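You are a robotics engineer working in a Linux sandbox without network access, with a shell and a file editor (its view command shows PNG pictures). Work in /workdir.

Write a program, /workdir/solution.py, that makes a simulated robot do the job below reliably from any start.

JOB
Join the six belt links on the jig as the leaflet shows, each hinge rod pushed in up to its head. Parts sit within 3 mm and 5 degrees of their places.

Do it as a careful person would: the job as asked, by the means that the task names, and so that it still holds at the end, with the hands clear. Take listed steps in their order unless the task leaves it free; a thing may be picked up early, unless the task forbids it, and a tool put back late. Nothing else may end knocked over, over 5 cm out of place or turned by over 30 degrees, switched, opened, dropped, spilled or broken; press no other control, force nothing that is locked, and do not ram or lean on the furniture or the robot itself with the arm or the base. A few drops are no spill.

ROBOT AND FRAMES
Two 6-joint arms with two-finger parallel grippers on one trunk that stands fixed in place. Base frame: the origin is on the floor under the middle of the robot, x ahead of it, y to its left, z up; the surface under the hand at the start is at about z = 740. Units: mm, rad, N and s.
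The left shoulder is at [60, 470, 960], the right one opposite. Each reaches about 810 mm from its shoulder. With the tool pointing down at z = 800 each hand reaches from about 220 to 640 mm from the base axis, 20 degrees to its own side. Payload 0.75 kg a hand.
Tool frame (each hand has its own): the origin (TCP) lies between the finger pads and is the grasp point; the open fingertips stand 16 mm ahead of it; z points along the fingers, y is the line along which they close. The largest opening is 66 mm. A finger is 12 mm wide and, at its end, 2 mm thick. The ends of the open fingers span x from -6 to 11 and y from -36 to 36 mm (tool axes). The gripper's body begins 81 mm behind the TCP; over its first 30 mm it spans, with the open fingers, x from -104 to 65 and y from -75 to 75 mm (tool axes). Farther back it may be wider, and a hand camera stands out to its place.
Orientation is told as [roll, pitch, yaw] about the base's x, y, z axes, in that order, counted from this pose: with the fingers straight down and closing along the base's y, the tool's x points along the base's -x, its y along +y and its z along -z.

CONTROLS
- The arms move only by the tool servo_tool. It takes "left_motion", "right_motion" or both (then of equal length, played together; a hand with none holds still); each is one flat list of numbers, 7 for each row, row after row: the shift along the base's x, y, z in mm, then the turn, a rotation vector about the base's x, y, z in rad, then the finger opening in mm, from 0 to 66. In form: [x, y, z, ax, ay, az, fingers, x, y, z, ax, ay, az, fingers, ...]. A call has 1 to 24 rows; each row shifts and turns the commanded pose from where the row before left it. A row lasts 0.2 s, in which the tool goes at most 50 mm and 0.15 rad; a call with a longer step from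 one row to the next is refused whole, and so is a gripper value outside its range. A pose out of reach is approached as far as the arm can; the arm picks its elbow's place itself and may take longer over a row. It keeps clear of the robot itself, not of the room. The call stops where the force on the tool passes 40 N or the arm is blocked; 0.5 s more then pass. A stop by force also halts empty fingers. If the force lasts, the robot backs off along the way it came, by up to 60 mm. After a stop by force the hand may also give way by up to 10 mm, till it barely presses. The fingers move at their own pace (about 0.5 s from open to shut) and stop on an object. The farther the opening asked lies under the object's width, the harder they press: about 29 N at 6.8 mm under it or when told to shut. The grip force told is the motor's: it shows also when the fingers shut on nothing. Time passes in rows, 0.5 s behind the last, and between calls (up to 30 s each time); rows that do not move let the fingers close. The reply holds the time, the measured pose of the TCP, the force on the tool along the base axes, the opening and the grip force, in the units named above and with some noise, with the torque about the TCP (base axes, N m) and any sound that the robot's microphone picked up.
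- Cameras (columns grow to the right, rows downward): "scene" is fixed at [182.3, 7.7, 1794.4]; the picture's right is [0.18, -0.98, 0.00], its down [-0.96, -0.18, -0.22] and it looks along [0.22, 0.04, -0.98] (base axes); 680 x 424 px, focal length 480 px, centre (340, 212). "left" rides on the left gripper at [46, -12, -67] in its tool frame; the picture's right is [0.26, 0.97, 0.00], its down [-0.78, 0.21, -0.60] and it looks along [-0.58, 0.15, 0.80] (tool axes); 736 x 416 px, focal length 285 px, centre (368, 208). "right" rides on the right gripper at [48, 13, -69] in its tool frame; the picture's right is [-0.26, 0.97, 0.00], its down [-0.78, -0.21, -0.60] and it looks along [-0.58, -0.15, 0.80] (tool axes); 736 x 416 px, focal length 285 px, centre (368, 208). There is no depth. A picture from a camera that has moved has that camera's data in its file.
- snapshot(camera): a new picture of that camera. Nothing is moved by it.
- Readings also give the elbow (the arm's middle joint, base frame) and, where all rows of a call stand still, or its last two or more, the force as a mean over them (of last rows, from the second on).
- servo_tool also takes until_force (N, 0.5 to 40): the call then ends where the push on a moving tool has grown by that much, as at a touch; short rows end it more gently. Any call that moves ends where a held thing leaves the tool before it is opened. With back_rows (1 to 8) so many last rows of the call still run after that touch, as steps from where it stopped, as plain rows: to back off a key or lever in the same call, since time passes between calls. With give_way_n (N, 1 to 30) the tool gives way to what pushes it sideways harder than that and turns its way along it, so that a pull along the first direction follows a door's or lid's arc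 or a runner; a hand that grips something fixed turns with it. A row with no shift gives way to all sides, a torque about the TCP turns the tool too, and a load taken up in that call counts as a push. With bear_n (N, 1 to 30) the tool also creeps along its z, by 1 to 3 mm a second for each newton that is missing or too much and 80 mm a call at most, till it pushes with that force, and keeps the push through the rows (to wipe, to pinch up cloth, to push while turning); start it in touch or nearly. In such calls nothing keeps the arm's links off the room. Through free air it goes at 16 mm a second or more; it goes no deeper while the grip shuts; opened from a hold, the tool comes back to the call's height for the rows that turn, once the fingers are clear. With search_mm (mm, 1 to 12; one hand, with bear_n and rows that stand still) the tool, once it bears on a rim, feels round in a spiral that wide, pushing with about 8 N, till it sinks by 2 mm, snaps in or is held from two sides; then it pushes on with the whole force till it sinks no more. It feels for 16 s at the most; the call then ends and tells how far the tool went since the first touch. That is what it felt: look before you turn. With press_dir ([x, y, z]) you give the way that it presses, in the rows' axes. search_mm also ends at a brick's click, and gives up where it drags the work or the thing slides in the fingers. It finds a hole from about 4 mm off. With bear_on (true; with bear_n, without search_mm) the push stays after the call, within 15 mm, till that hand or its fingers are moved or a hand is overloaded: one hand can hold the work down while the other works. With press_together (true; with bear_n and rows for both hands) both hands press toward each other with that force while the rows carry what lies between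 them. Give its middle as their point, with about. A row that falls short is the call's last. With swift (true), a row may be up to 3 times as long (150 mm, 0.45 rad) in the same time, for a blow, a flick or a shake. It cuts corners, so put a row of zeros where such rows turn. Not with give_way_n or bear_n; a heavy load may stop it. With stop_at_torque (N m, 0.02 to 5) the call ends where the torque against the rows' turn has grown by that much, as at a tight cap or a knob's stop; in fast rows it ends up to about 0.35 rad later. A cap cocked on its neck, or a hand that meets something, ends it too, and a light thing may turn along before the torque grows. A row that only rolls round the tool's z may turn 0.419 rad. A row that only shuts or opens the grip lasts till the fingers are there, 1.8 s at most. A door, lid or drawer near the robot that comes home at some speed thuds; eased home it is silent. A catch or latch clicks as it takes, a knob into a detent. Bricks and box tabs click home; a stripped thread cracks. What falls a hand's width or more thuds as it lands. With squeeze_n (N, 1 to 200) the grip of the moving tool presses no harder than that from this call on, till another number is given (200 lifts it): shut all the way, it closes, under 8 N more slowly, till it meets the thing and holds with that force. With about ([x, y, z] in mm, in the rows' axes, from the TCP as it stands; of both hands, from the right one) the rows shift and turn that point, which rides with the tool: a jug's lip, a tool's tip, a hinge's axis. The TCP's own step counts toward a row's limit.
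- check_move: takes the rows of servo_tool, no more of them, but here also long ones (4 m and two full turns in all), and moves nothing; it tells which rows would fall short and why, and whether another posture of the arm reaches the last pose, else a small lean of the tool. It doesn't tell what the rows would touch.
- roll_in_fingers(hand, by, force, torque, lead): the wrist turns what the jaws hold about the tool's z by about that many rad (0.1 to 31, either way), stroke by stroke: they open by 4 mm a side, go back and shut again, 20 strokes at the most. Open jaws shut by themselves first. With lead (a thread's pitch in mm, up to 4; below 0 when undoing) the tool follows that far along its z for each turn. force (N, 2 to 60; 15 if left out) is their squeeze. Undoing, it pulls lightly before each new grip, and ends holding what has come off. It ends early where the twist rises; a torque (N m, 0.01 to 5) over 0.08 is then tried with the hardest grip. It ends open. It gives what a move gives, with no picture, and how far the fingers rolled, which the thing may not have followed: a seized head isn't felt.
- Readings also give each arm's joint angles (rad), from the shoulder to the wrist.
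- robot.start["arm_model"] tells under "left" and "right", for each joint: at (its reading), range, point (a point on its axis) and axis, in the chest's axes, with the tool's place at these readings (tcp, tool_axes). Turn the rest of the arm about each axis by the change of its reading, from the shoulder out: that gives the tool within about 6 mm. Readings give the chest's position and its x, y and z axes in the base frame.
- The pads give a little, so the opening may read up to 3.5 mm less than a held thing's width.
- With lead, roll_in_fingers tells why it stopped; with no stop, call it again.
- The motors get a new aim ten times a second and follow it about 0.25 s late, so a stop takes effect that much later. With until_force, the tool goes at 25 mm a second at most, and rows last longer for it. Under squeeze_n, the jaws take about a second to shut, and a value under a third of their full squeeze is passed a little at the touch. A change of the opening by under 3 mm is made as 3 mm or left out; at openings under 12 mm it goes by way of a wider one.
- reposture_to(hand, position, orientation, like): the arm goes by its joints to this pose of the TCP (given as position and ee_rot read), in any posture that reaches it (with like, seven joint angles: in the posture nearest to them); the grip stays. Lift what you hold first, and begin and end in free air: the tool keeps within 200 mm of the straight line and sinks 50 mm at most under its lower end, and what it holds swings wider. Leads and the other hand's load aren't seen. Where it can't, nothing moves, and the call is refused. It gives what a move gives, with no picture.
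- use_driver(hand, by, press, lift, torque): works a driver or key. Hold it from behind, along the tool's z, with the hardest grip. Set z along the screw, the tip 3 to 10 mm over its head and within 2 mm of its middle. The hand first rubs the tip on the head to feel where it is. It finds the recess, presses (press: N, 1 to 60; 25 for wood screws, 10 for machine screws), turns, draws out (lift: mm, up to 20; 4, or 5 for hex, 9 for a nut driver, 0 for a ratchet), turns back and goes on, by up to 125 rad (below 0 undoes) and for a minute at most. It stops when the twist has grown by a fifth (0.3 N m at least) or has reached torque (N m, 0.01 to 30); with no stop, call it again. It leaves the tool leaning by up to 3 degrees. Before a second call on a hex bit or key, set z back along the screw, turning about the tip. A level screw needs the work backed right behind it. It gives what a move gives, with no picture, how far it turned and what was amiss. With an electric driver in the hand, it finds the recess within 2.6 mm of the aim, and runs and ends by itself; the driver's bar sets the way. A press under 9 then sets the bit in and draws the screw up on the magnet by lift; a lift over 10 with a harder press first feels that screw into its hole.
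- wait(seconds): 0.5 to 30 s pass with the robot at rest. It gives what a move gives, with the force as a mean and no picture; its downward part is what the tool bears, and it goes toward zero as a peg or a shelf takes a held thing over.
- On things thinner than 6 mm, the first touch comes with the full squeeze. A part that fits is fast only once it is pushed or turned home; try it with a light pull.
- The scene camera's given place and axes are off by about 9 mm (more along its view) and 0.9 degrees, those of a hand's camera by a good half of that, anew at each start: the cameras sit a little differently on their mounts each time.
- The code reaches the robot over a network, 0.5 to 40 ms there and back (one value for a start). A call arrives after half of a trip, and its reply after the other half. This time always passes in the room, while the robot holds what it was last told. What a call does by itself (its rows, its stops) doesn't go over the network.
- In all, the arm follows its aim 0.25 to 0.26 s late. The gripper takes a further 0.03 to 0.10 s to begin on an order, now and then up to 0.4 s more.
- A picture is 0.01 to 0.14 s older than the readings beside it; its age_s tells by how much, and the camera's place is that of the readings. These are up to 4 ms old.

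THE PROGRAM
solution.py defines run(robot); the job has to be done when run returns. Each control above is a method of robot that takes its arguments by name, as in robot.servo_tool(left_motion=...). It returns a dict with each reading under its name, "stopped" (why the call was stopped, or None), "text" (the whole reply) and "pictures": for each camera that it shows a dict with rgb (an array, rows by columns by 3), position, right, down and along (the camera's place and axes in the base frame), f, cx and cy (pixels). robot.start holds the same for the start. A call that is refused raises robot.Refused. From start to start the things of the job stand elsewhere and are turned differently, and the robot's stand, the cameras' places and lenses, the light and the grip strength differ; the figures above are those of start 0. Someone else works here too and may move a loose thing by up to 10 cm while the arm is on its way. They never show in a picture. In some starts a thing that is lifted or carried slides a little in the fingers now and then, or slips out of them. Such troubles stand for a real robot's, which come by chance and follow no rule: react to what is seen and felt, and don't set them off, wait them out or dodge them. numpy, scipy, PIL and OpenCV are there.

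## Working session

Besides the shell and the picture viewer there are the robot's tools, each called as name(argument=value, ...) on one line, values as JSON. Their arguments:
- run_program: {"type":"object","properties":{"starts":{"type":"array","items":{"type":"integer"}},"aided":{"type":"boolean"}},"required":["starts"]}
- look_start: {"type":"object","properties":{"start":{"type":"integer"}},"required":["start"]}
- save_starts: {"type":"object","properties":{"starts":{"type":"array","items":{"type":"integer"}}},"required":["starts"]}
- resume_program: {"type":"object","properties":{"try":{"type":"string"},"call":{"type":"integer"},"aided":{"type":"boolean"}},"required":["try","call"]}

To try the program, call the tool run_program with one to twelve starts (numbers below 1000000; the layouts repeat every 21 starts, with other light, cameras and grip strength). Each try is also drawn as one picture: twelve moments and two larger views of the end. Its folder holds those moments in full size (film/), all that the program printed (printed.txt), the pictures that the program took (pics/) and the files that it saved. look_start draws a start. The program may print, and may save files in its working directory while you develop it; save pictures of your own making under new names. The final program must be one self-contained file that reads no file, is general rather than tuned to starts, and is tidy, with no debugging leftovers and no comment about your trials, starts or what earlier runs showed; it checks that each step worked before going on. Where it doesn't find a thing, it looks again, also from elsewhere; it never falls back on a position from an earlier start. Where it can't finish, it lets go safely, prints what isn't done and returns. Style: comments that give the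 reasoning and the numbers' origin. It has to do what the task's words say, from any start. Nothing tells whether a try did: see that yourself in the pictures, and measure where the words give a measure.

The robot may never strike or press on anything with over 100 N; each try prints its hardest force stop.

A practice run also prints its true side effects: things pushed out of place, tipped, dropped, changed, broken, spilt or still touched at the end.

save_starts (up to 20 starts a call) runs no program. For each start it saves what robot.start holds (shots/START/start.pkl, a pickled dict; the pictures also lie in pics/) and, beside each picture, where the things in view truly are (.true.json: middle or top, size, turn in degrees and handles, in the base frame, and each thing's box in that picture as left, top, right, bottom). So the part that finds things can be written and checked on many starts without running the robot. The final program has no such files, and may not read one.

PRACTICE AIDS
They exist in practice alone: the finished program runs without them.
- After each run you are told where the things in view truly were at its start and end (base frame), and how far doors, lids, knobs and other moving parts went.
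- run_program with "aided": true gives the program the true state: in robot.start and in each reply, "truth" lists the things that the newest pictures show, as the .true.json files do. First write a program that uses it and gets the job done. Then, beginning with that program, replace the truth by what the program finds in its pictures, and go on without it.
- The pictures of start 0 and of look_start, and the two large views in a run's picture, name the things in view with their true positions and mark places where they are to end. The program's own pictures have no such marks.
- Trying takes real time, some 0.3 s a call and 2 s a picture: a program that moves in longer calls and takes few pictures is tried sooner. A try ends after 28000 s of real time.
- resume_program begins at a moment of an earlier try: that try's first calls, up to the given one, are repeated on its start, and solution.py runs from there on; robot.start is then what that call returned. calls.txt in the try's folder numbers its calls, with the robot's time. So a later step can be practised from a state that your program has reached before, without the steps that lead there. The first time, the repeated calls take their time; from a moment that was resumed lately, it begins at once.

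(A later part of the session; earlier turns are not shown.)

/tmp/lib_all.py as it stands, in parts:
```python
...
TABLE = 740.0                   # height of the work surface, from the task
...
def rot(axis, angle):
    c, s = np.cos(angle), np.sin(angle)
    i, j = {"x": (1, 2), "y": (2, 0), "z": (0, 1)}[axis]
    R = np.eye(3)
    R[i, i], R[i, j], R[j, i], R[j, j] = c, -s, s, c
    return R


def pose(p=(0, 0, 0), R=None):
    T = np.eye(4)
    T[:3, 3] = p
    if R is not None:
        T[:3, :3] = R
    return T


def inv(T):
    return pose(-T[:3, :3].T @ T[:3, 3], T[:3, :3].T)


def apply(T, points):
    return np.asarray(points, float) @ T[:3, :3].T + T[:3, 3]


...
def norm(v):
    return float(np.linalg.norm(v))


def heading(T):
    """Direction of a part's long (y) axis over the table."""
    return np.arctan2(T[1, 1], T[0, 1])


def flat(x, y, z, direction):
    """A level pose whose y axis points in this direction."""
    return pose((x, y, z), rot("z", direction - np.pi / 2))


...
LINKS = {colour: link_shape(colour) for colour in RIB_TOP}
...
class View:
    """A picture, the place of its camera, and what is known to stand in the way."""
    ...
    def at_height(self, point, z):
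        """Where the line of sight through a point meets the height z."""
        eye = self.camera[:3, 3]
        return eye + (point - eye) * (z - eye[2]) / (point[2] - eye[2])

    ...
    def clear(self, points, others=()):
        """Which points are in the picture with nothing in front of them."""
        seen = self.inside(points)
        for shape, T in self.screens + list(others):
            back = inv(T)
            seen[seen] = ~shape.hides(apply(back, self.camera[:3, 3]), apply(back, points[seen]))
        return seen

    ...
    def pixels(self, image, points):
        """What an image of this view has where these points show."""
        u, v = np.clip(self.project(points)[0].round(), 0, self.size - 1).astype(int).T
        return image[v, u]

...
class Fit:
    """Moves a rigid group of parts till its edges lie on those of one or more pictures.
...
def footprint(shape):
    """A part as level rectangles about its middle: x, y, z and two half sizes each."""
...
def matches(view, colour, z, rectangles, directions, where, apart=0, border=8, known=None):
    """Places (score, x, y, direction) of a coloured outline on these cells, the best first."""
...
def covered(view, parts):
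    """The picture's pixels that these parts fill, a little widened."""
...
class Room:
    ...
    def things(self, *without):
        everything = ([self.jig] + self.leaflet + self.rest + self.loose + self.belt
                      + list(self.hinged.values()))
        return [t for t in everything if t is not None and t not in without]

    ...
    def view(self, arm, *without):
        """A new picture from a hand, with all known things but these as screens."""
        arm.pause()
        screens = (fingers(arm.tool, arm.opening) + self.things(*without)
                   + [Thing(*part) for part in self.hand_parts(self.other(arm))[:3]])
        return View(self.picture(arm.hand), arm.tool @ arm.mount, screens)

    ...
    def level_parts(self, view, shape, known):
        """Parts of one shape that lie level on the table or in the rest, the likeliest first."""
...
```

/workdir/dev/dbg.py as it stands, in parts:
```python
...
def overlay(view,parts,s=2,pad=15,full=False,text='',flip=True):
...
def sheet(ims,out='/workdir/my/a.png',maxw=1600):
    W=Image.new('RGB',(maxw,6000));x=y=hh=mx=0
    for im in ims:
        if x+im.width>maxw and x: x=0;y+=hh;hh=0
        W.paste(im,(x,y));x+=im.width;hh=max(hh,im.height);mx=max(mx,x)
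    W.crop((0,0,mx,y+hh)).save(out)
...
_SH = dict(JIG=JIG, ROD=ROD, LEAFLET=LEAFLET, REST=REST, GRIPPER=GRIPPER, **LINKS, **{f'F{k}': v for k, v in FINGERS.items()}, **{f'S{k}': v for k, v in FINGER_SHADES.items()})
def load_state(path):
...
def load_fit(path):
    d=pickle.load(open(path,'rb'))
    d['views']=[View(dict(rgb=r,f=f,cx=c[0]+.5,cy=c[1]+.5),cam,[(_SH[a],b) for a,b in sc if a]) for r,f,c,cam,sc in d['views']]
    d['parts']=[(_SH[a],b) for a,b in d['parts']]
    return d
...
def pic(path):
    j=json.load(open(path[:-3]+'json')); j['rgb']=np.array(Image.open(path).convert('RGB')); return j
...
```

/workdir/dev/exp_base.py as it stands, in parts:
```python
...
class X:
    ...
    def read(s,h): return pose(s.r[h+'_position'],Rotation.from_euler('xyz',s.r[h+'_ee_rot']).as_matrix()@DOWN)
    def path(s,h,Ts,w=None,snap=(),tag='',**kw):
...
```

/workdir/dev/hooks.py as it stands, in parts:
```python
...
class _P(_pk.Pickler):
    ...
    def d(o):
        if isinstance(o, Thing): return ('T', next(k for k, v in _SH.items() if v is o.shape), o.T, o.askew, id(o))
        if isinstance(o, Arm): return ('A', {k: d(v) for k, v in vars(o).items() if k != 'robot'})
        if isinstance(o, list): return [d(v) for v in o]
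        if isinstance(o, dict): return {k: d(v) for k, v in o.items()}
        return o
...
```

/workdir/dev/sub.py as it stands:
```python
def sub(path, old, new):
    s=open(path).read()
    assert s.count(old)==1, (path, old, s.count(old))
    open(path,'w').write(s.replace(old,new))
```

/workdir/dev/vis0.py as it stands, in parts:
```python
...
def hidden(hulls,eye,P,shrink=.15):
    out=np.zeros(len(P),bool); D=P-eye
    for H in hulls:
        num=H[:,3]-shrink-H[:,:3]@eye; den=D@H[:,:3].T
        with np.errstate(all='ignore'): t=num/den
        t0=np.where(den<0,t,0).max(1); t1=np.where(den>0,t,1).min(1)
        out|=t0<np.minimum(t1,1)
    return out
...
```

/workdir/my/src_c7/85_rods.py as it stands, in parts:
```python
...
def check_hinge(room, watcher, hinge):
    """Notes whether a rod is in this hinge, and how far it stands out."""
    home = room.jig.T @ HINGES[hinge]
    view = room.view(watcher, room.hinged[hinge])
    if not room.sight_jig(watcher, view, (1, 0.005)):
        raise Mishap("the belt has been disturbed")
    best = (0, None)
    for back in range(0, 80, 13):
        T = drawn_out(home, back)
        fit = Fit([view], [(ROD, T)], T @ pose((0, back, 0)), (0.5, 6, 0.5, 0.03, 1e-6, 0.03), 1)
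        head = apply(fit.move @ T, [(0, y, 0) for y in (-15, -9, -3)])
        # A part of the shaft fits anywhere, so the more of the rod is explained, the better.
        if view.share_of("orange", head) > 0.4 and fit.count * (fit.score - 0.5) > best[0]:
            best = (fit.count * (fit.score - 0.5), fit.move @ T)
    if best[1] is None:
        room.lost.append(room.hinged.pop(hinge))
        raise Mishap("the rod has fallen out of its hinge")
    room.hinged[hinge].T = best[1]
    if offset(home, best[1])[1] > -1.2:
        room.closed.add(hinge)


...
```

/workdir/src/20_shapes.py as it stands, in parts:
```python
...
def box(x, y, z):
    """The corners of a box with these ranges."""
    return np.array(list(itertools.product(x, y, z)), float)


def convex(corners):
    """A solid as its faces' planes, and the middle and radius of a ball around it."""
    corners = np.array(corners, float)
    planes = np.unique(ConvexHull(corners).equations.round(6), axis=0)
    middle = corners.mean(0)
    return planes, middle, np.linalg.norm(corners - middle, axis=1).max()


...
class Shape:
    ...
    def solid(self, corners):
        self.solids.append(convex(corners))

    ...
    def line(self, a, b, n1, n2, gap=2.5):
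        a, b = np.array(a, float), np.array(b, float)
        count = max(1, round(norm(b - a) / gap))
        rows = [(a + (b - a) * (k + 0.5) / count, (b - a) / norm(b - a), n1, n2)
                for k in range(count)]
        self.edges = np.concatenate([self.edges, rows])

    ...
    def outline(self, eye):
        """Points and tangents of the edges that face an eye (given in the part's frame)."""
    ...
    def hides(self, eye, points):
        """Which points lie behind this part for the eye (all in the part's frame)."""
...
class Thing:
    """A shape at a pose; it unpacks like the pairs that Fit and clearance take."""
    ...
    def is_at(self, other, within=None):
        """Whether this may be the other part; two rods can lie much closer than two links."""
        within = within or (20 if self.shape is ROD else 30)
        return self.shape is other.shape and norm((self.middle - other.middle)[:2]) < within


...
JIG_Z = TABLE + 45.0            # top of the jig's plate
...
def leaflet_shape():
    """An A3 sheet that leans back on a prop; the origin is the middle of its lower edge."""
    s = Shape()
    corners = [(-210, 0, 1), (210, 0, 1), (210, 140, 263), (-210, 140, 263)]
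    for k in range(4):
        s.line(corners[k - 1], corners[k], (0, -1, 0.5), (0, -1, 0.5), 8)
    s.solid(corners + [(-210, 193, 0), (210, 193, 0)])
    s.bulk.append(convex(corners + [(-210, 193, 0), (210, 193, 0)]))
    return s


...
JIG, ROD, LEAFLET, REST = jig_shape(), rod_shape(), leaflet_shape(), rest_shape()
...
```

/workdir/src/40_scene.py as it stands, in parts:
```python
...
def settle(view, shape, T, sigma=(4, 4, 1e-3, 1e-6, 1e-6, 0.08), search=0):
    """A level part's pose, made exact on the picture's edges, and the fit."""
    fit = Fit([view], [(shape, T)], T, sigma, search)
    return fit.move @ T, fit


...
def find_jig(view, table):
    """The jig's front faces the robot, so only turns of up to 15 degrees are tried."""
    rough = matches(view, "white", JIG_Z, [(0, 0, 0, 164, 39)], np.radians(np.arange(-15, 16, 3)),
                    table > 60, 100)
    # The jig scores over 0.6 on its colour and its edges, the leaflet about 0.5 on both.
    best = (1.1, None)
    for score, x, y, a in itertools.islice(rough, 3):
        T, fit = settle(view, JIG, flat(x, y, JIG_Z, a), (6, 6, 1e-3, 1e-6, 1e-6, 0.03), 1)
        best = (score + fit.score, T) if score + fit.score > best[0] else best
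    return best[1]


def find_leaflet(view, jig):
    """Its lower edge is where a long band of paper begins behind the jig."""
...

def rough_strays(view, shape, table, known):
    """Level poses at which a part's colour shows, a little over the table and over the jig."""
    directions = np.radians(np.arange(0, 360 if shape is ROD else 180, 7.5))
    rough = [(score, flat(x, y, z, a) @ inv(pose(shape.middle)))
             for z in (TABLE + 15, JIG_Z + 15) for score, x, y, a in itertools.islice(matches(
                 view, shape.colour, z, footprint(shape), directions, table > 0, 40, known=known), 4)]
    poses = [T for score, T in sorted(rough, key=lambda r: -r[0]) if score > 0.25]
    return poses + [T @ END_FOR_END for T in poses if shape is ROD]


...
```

View /workdir/my/a.png

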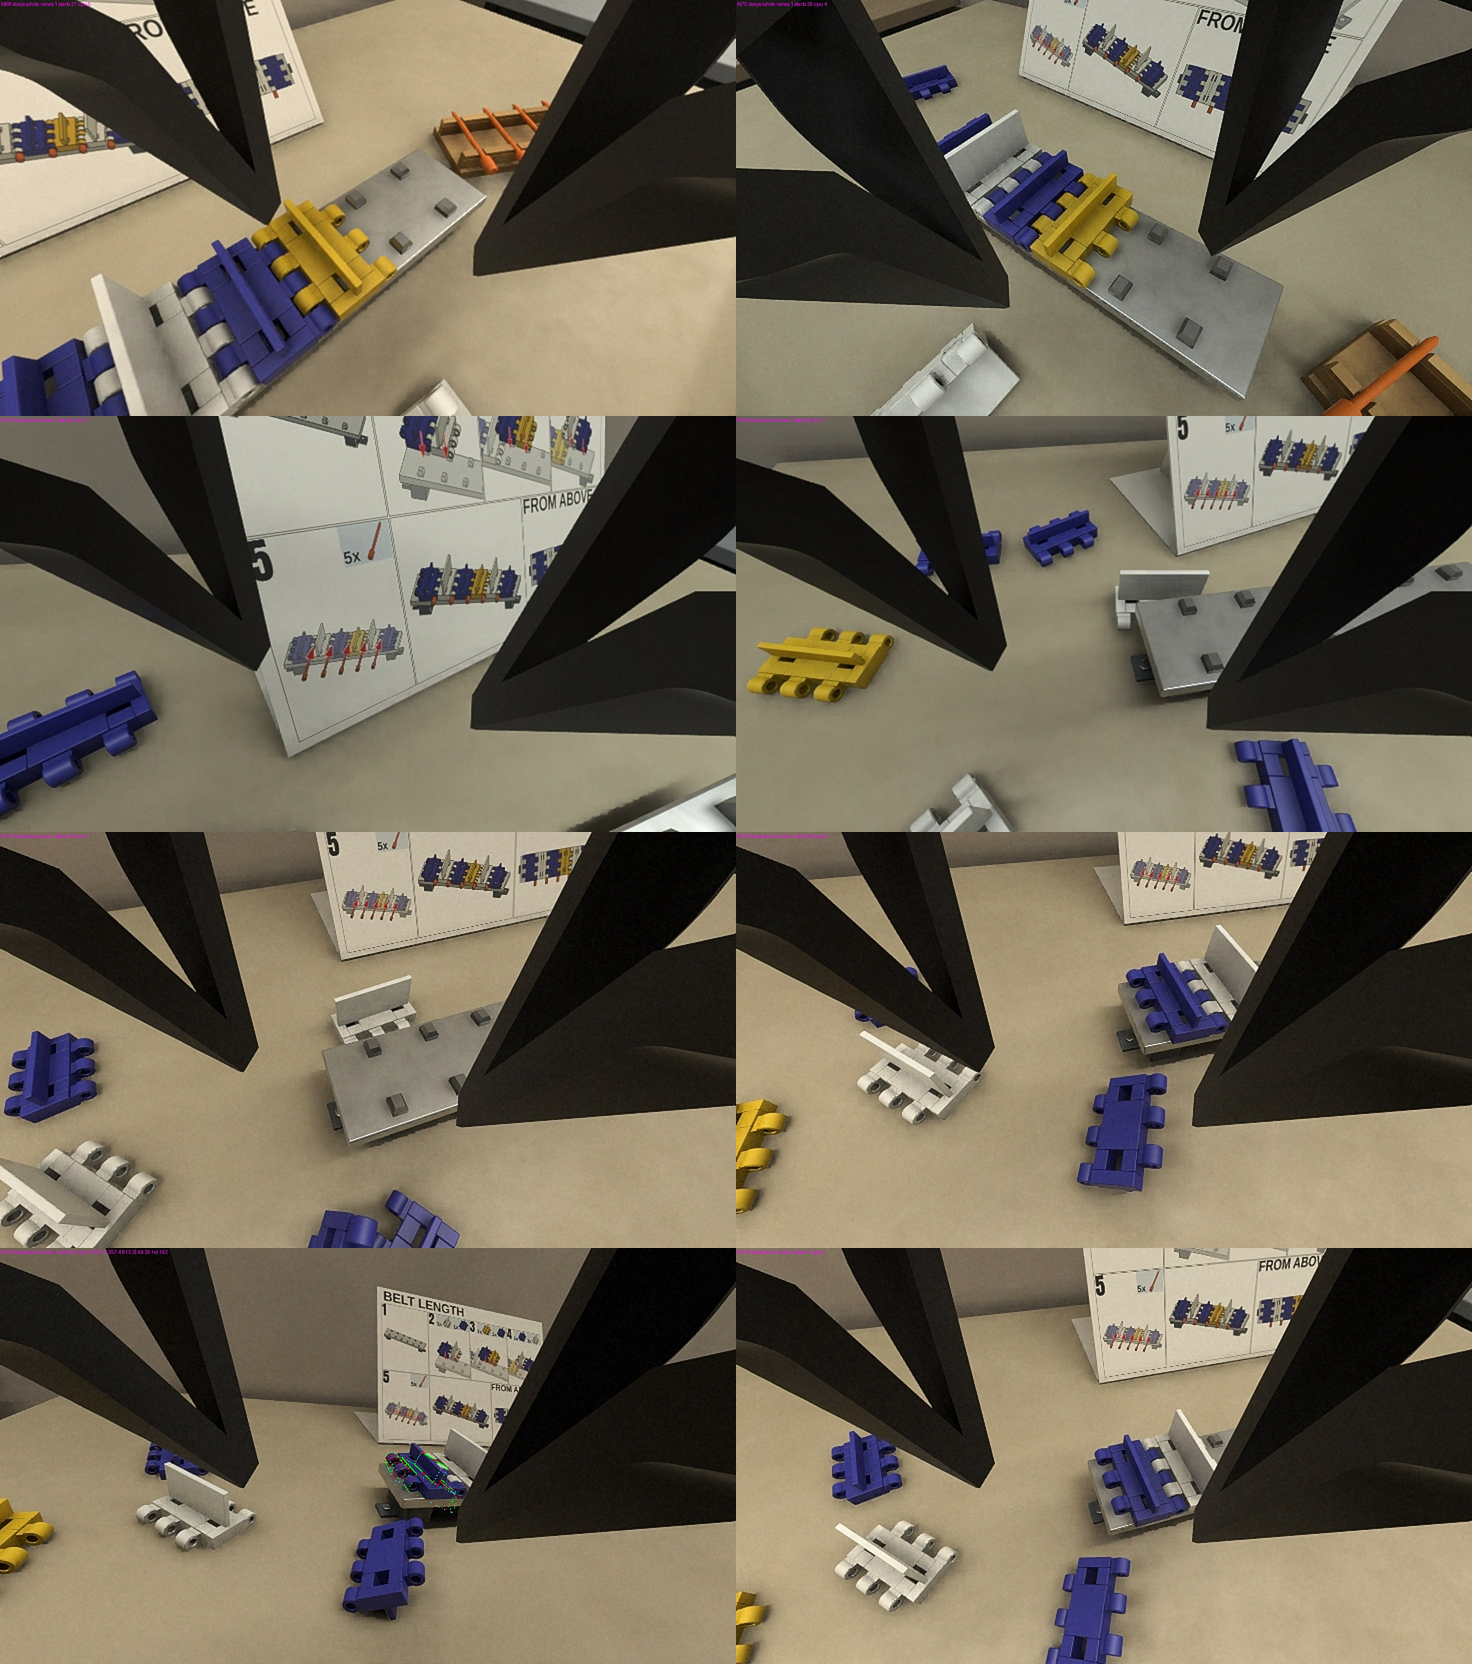

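```bash
cd /workdir; cat > /tmp/b.py <<'EOF'
import sys; sys.path.insert(0,'dev')
from dbg import *
import dbg,os
def room_for_fit(path):
    run=os.path.dirname(path); n=int(os.path.basename(path)[1:-4])
    call=next(int(l[1:].split('|')[0]) for l in open(run+'/log.txt') if f'fit{n} strays' in l)
    st=max((int(s.split('_')[-1][:-4]) for s in glob.glob(run+'/state_*.pkl') if int(s.split('_')[-1][:-4])<=call))
    return load_state(f'{run}/state_{st}.pkl')
def blobs(view,shape,room):
    known=covered(view,room.leaflet+[room.jig]*(shape.colour=='white')+[t for t in room.things() if t.shape is shape])
    out=[]
    for s,x,y,a in itertools.islice(matches(view,shape.colour,TABLE+15,footprint(shape),np.radians(np.arange(0,180,15)),room.table>0,60,known=known),3):
        out.append(f"{s:.2f}({x:.0f},{y:.0f},{np.degrees(a):.0f})d{norm(view.camera[:3,3]-(x,y,TABLE)):.0f}")
    return ' '.join(out)
if __name__=='__main__':
  for run,lo,hi in (('025_start23',68,125),('025_start1014',10,60)):
    for l in open(f'runs/{run}/log.txt'):
        if 'strays' in l:
            n=int(l.split('fit')[1].split()[0])
            if lo<=n<=hi:
                p=f'runs/{run}/f{n:03d}.pkl'; d=load_fit(p); room=room_for_fit(p)
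                print(run,n,blobs(d['views'][0],dbg._SH[d['shape']],room))
  for run,st,c in (('025_start23',271,'white'),('025_start1014',408,'white'),('025_start38',635,'blue')):
    room=load_state(f'runs/{run}/state_{st}.pkl'); p=sorted(glob.glob(f'runs/{run}/pics/*scene.png'))[-2]
    print(p,blobs(View(pic(p)),LINKS[c],room))
EOF
python /tmp/b.py; python -c "import mujoco" 2>&1 | tail -1
```

```text
025_start23 68 0.14(454,-176,0)d308 0.14(508,110,135)d289 0.13(634,-108,75)d375
025_start23 70 0.51(312,-20,150)d255 0.14(458,-154,165)d256 0.13(894,452,30)d821
025_start23 72 0.33(326,-32,120)d234 0.25(200,-566,120)d704 0.15(626,-104,90)d431
025_start23 74 0.14(428,168,90)d384 0.14(634,-114,90)d327 0.14(464,-148,15)d237
025_start23 76 0.37(326,-30,60)d305 0.15(452,-200,165)d427 0.14(454,138,165)d238
025_start23 78 0.66(310,-12,0)d235 0.13(360,-46,150)d256 0.13(464,-172,0)d356
025_start23 80 0.50(308,-24,30)d310 0.20(350,-68,105)d351 0.13(794,-234,135)d724
025_start23 83 0.16(744,-148,150)d318 0.13(640,-112,90)d260 0.10(658,214,90)d464
025_start23 86 0.12(664,244,75)d250 0.11(640,-98,75)d351 0.10(644,-30,75)d304
025_start23 88 0.54(748,-142,15)d454 0.28(688,-148,0)d406 0.18(632,-122,90)d379
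025_start23 90 0.23(776,248,0)d459 0.16(506,-42,105)d442 0.16(650,236,75)d360
025_start23 92 0.52(744,-150,0)d601 0.25(684,-152,165)d549 0.15(624,-134,105)d504
025_start23 95 0.55(766,-144,15)d343 0.16(806,-98,45)d389 0.14(640,-114,90)d304
025_start23 97 0.21(752,254,30)d588 0.14(648,250,60)d496 0.14(450,-214,90)d640
025_start23 100 0.38(776,248,0)d313 0.19(664,226,75)d257 0.18(834,232,150)d358
025_start23 103 0.15(722,-94,105)d297 0.10(676,164,105)d449 0.09(694,56,105)d370
025_start23 106 0.11(734,258,75)d282 0.10(674,-146,75)d439 0.09(704,72,75)d300
025_start23 109 0.47(694,-132,45)d504 0.46(786,-54,45)d614 0.43(836,-20,30)d670
025_start23 112 0.09(864,152,30)d582 0.08(826,104,30)d526 0.08(886,232,75)d658
025_start23 115 0.14(646,230,90)d423 0.11(644,170,90)d457 0.08(748,194,150)d512
025_start23 118 0.38(744,-164,0)d661 0.15(468,-114,0)d492 0.14(618,-126,90)d582
025_start23 121 0.14(738,188,75)d287 0.10(800,176,165)d327 0.09(756,22,105)d405
025_start23 124 0.00(682,-634,165)d319 0.00(824,-272,120)d394 0.00(806,-214,0)d412
025_start1014 10 0.20(558,264,0)d296 0.14(504,-80,165)d345 0.13(498,256,0)d265
025_start1014 12 0.36(666,184,15)d239 0.29(774,182,15)d314 0.18(944,178,15)d459
025_start1014 14 0.49(808,344,30)d671 0.35(650,190,30)d471 0.30(694,232,30)d524
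025_start1014 16 0.52(750,200,0)d446 0.42(660,180,0)d383 0.38(864,102,165)d573
025_start1014 18 0.42(946,194,0)d745 0.39(856,188,15)d660 0.18(584,270,45)d426
025_start1014 20 0.20(532,190,45)d420 0.14(494,96,105)d345 0.13(940,578,45)d885
025_start1014 23 0.54(754,206,0)d308 0.42(926,10,135)d519 0.37(874,42,135)d465
025_start1014 25 0.14(266,-520,0)d560 0.13(544,-50,0)d368 0.12(492,56,75)d329
025_start1014 27 0.47(738,202,0)d585 0.42(840,122,165)d697 0.38(648,184,15)d512
025_start1014 30 0.13(944,-490,165)d828 0.13(702,122,75)d275 0.10(690,42,75)d308
025_start1014 33 0.15(474,-4,90)d384 0.15(532,132,75)d510 0.15(726,-210,105)d419
025_start1014 36 0.25(680,134,135)d503 0.16(646,184,90)d451 0.16(520,224,150)d360
025_start1014 39 0.21(728,48,105)d371 0.14(916,-186,120)d641 0.14(778,14,165)d417
025_start1014 42 0.16(734,-206,105)d341 0.13(936,450,45)d906 0.11(660,72,105)d472
025_start1014 45 0.04(756,224,15)d381 0.04(816,240,15)d407 0.04(946,356,60)d461
025_start1014 47 0.42(646,180,30)d690 0.19(592,304,90)d756 0.16(360,364,135)d730
025_start1014 50 0.55(744,216,150)d646 0.20(370,420,120)d293 0.16(492,204,90)d458
025_start1014 51 0.55(744,216,150)d646 0.20(370,420,120)d293 0.16(492,204,90)d458
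025_start1014 54 0.15(734,-204,105)d265 0.12(936,242,15)d683 0.10(720,-60,90)d347
025_start1014 57 0.31(788,216,0)d371 0.24(940,390,75)d406 0.23(726,200,105)d354
025_start1014 60 0.16(694,-130,105)d502 0.13(724,-214,105)d476 0.11(926,12,30)d751
runs/025_start23/pics/806_scene.png 0.66(310,-20,165)d1072 0.14(454,-156,165)d1130 0.13(454,146,0)d1100
runs/025_start1014/pics/949_scene.png 0.49(756,204,0)d1296 0.45(688,184,0)d1248 0.24(624,210,90)d1190
runs/025_start38/pics/840_scene.png 0.63(386,286,150)d1524 0.14(458,124,90)d1509 0.14(466,226,90)d1528
```

```bash
cd /workdir; python - <<'EOF'
import sys; sys.path.insert(0,'dev')
from dbg import *
room=load_state('runs/025_start1014/state_408.pkl'); v=View(pic('runs/025_start1014/pics/949_scene.png'))
print(room.leaflet[0].T[:3,3],np.degrees(heading(room.leaflet[0].T)),room.jig.T[:3,3])
sheet([overlay(v,[tuple(t) for t in room.things() if len(t.shape.edges)],s=2,full=True,flip=False)])
EOF
grep -o '"name": "leaflet"[^}]*' shots/1014/pics/*.true.json | head -3; grep -h leaflet -A12 shots/6/pics/000_scene.true.json | tr -d ' \n' | cut -c1-300
```

```text
[688. -44. 740.] 14.999999999999998 [489.35  98.24 785.  ]
{"time_s":0.0,"things":[{"name":"bluebeltlink","centre":[360.0,200.0,754.0],"size":[64.0,84.0,29.0],"yaw":78.0,"tilt":0,"foot_top_z":[740.0,769.0],"box":[295,263,338,305]},{"name":"whiteflightlink","centre":[546.0,243.0,765.0],"size":[64.0,84.0,50.0],"yaw":-9.0,"tilt":0,"foot_top_z":[740.0,790.0],"b
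```

View /workdir/my/a.png

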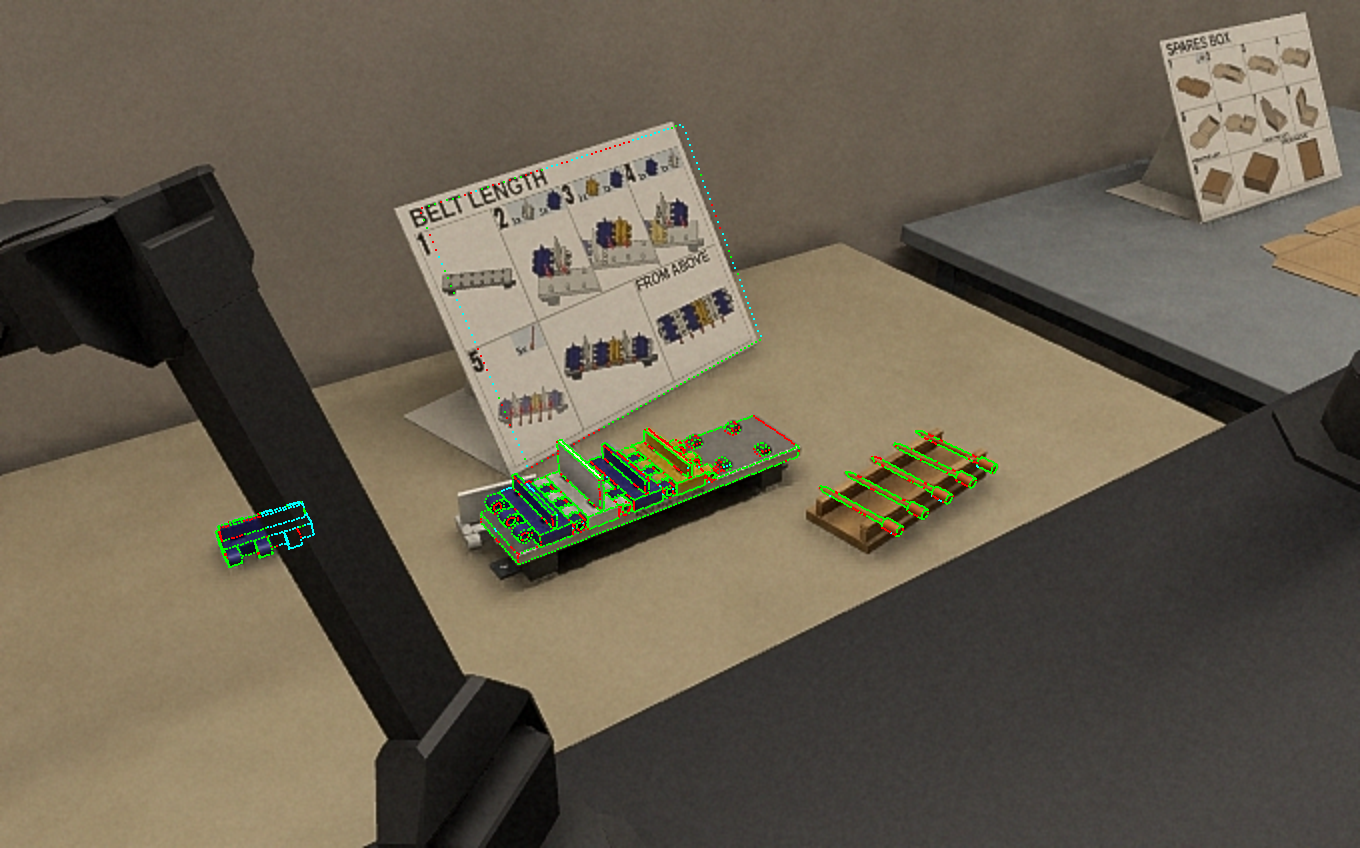

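```bash
cd /workdir; cat > /tmp/e.py <<'EOF'
import sys; sys.path.insert(0,'dev')
from sub import sub
p='src/40_scene.py'
s=open(p).read()
s=s[:s.index("def rough_strays(")]+'''def colour_spots(view, shape, table, known):
    """Level poses at which a part's colour shows, whether or not its edges fit there."""
    rough = matches(view, shape.colour, TABLE + 15, footprint(shape),
                    np.radians(np.arange(0, 360 if shape is ROD else 180, 7.5)), table > 0, 60,
                    known=known)
    return [flat(x, y, TABLE + 15, a) for score, x, y, a in itertools.islice(rough, 3) if score > 0.3]


def tumbled(view, shape, spots, jig):
    """Poses in which a part may have come to rest at these spots, the likelier first."""
    # An overturned link rests on its rib and a row of knuckles; others lean or stand on end.
    tilts = ([("x", 0), ("x", 0.45), ("x", -0.45)] if shape is ROD else
             [("x", 0), ("y", 2.2 if shape.colour == "white" else 2.6), ("x", 0.7), ("y", 0.7),
              ("x", 1.45), ("y", 1.5), ("x", 2.3)])
    turns = sorted(np.arange(12) * np.pi / 6, key=lambda turn: abs(np.sin(turn)))
    for tilt, turn, spot in itertools.product(tilts, turns, spots):
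        R = rot("z", turn) @ spot[:3, :3] @ rot(*tilt)
        height = -((shape.skin - shape.middle) @ R[2]).min()
        low, high = (view.at_height(spot[:3, 3], z + height) for z in (TABLE, JIG_Z + 15))
        if view.clear(low[None])[0]:
            yield pose(low, R) @ inv(pose(shape.middle))
        if (np.abs(apply(inv(jig), high)[:2]) < (180, 55)).all():
            yield pose(high, R) @ inv(pose(shape.middle))


def showing(views, thing):
    """The share of a part's outline that nothing else hides."""
    whole = 0
    for view in views:
        eye = apply(inv(thing.T), view.camera[:3, 3])
        whole += np.sum(~thing.shape.hides(eye, thing.shape.outline(eye)[0]))
    return sum(len(view.outline([thing])[0]) for view in views) / whole


def find_stray(views, shape, starts, alike, doubt=15):
    """The part that best fits close pictures near one of these poses, however it lies.

    It is none of the parts alike. The result is a list, which is empty if there is no such part.
    """
    view, rod = views[0], shape is ROD
    spine = [(0, y, 0) for y in range(-15, 75, 5)] if rod else box((-9, 9), (-15, 15), (2, 12))
    # A rod that is known would fit again, tilted and nearer or farther; so its colour is hidden.
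    paint = view.paint(shape.colour) * (1 - covered(view, alike if rod else []))
    sigma = np.array((1, 1, 1, 0.014, 1e-7 if rod else 0.014, 0.011))
    best = (0, [])
    for T in starts:
        for size, least in ((doubt, 0.42), (4, 0.56)):
            fit = Fit(views, [(shape, T)], T @ pose(shape.middle), size * sigma, search=2)
            T = fit.move @ T
            if fit.score < least:
                break
        else:
            T = flat(*T[:3, 3], heading(T)) @ pose(R=rot("x", np.arcsin(T[2, 1]))) if rod else T
            thing = Thing(shape, T)
            # It has to show from near and in its colour, and it can't be sunk into the table.
            if (norm(thing.middle - view.camera[:3, 3]) < 380
                    and view.pixels(paint, apply(T, spine)).mean() > 0.4
                    and apply(T, shape.skin)[:, 2].min() > TABLE - 12
                    and not any(thing.is_at(other, 12) for other in alike)):
                merit = (fit.score - least) * (showing(views, thing) - (0.65 if rod else 0.4))
                best = max(best, (merit / (0.35 if rod else 0.6), [thing]), key=lambda b: b[0])
        if best[0] > 0.13:
            break
    return best[1]

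'''
open(p,'w').write(s)
sub(p,'''    return best[1]


def find_rest(''','''    if best[1] is None:
        return None
    return settle(view, LEAFLET, best[1], (15, 6, 1e-3, 1e-6, 1e-6, 0.03), 2)[0]


def find_rest(''')
sub('src/20_shapes.py','''    s.solid(corners + [(-210, 193, 0), (210, 193, 0)])
    s.bulk.append(convex(corners + [(-210, 193, 0), (210, 193, 0)]))
''','''    for x in (-210, 210):
        s.line((x, 0, 1), (x, 193, 1), (x, 0, 0), (x, 0, 0), 8)
    s.solid(corners + [(-210, 193, 0), (210, 193, 0)])
    s.bulk = s.solids
''')
EOF
python /tmp/e.py; cat > dev/stray_test.py <<'EOF'
import sys; sys.path.insert(0,'dev')
from dbg import *
import dbg,re,os
def room_for_fit(path):
    run=os.path.dirname(path); n=int(os.path.basename(path)[1:-4])
    call=next(int(l[1:].split('|')[0]) for l in open(run+'/log.txt') if f'fit{n} strays' in l)
    st=max((int(s.split('_')[-1][:-4]) for s in glob.glob(run+'/state_*.pkl') if int(s.split('_')[-1][:-4])<=call))
    return load_state(f'{run}/state_{st}.pkl')
log=[]
F0=Fit.__init__
def F(s,views,parts,pivot,sigma,search=0):
    F0(s,views,parts,pivot,sigma,search); log.append(s)
Fit.__init__=F
def desc(v,t): return f"{t.T[:3,3].round(0)} tilt {np.degrees(np.arccos(np.clip(t.T[2,2],-1,1))):.0f} hd {np.degrees(heading(t.T)):.0f} sc {Fit([v],[t],t.T,(1,1,1,.01,.01,.01)).score:.2f} show {showing([v],t):.2f}"
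ims=[]
for path in sys.argv[1:]:
    path='runs/'+path+'.pkl'
    d=load_fit(path); view=d['views'][0]; shape=dbg._SH[d['shape']]; room=room_for_fit(path)
    t0=time.time()
    alike=[t for t in room.belt+list(room.hinged.values()) if t.shape is shape]
    fixed=room.leaflet+[room.jig]*(shape.colour=='white')
    found=[]
    for level in room.level_parts(view,shape,covered(view,alike+fixed)):
        r=find_stray([view],shape,[level.T],alike+found,doubt=4); found+=r
        print('   level',desc(view,level),'->',[desc(view,t) for t in r])
    t1=time.time(); n=len(log)
    st=[T for T in colour_spots(view,shape,room.table,covered(view,alike+fixed+found)) if norm(T[:3,3]-view.camera[:3,3])<380]
    r=find_stray([view],shape,tumbled(view,shape,st,room.jig.T),alike+found)
    print(path,shape.colour,'askew',len(st),'fits',len(log)-n,[desc(view,t) for t in r],'time',round(t1-t0,1),round(time.time()-t1,1),flush=True)
    ims.append(overlay(view,[tuple(t) for t in found+r] or [(shape,pose())],s=1,full=True,text=path[5:]))
sheet(ims,maxw=1500)
EOF
python dev/stray_test.py 025_start23/f070 025_start23/f072 025_start23/f078 025_start23/f080 025_start38/f135 025_start38/f138 025_start38/f143 025_start1014/f016 019_start38/f086 019_start25/f039
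```

```text
runs/025_start23/f070.pkl white askew 1 fits 122 ['[306.  -3. 769.] tilt 125 hd -5 sc 0.76 show 0.66'] time 0.7 11.0
runs/025_start23/f072.pkl white askew 1 fits 120 [] time 1.0 10.2
runs/025_start23/f078.pkl white askew 1 fits 108 ['[306.  -5. 769.] tilt 125 hd -5 sc 0.70 show 0.91'] time 0.7 10.2
runs/025_start23/f080.pkl white askew 1 fits 123 ['[307.  -9. 767.] tilt 123 hd -4 sc 0.71 show 0.69'] time 0.8 11.2
runs/025_start38/f135.pkl blue askew 1 fits 16 ['[386. 290. 765.] tilt 149 hd -25 sc 0.77 show 1.00'] time 0.5 2.0
   level [604. 498. 740.] tilt 0 hd 9 sc 0.49 show 0.30 -> []
runs/025_start38/f138.pkl blue askew 1 fits 16 ['[386. 290. 765.] tilt 149 hd -25 sc 0.77 show 1.00'] time 0.9 2.0
   level [599. 495. 740.] tilt 0 hd 13 sc 0.69 show 0.97 -> []
runs/025_start38/f143.pkl blue askew 1 fits 22 ['[388. 291. 764.] tilt 149 hd -25 sc 0.75 show 0.99'] time 1.0 2.5
runs/025_start1014/f016.pkl white askew 0 fits 0 [] time 0.7 0.7
   level [355. -56. 746.] tilt 2 hd -69 sc 0.75 show 0.59 -> []
runs/019_start38/f086.pkl orange askew 1 fits 60 [] time 2.3 3.1
   level [500. 417. 740.] tilt 0 hd 48 sc 0.66 show 0.99 -> ['[500. 417. 740.] tilt 1 hd 49 sc 0.67 show 0.99']
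   level [612. 319. 740.] tilt 0 hd 163 sc 0.60 show 1.00 -> ['[614. 319. 738.] tilt 1 hd 163 sc 0.60 show 1.00']
runs/019_start25/f039.pkl blue askew 0 fits 0 [] time 1.0 0.5
```

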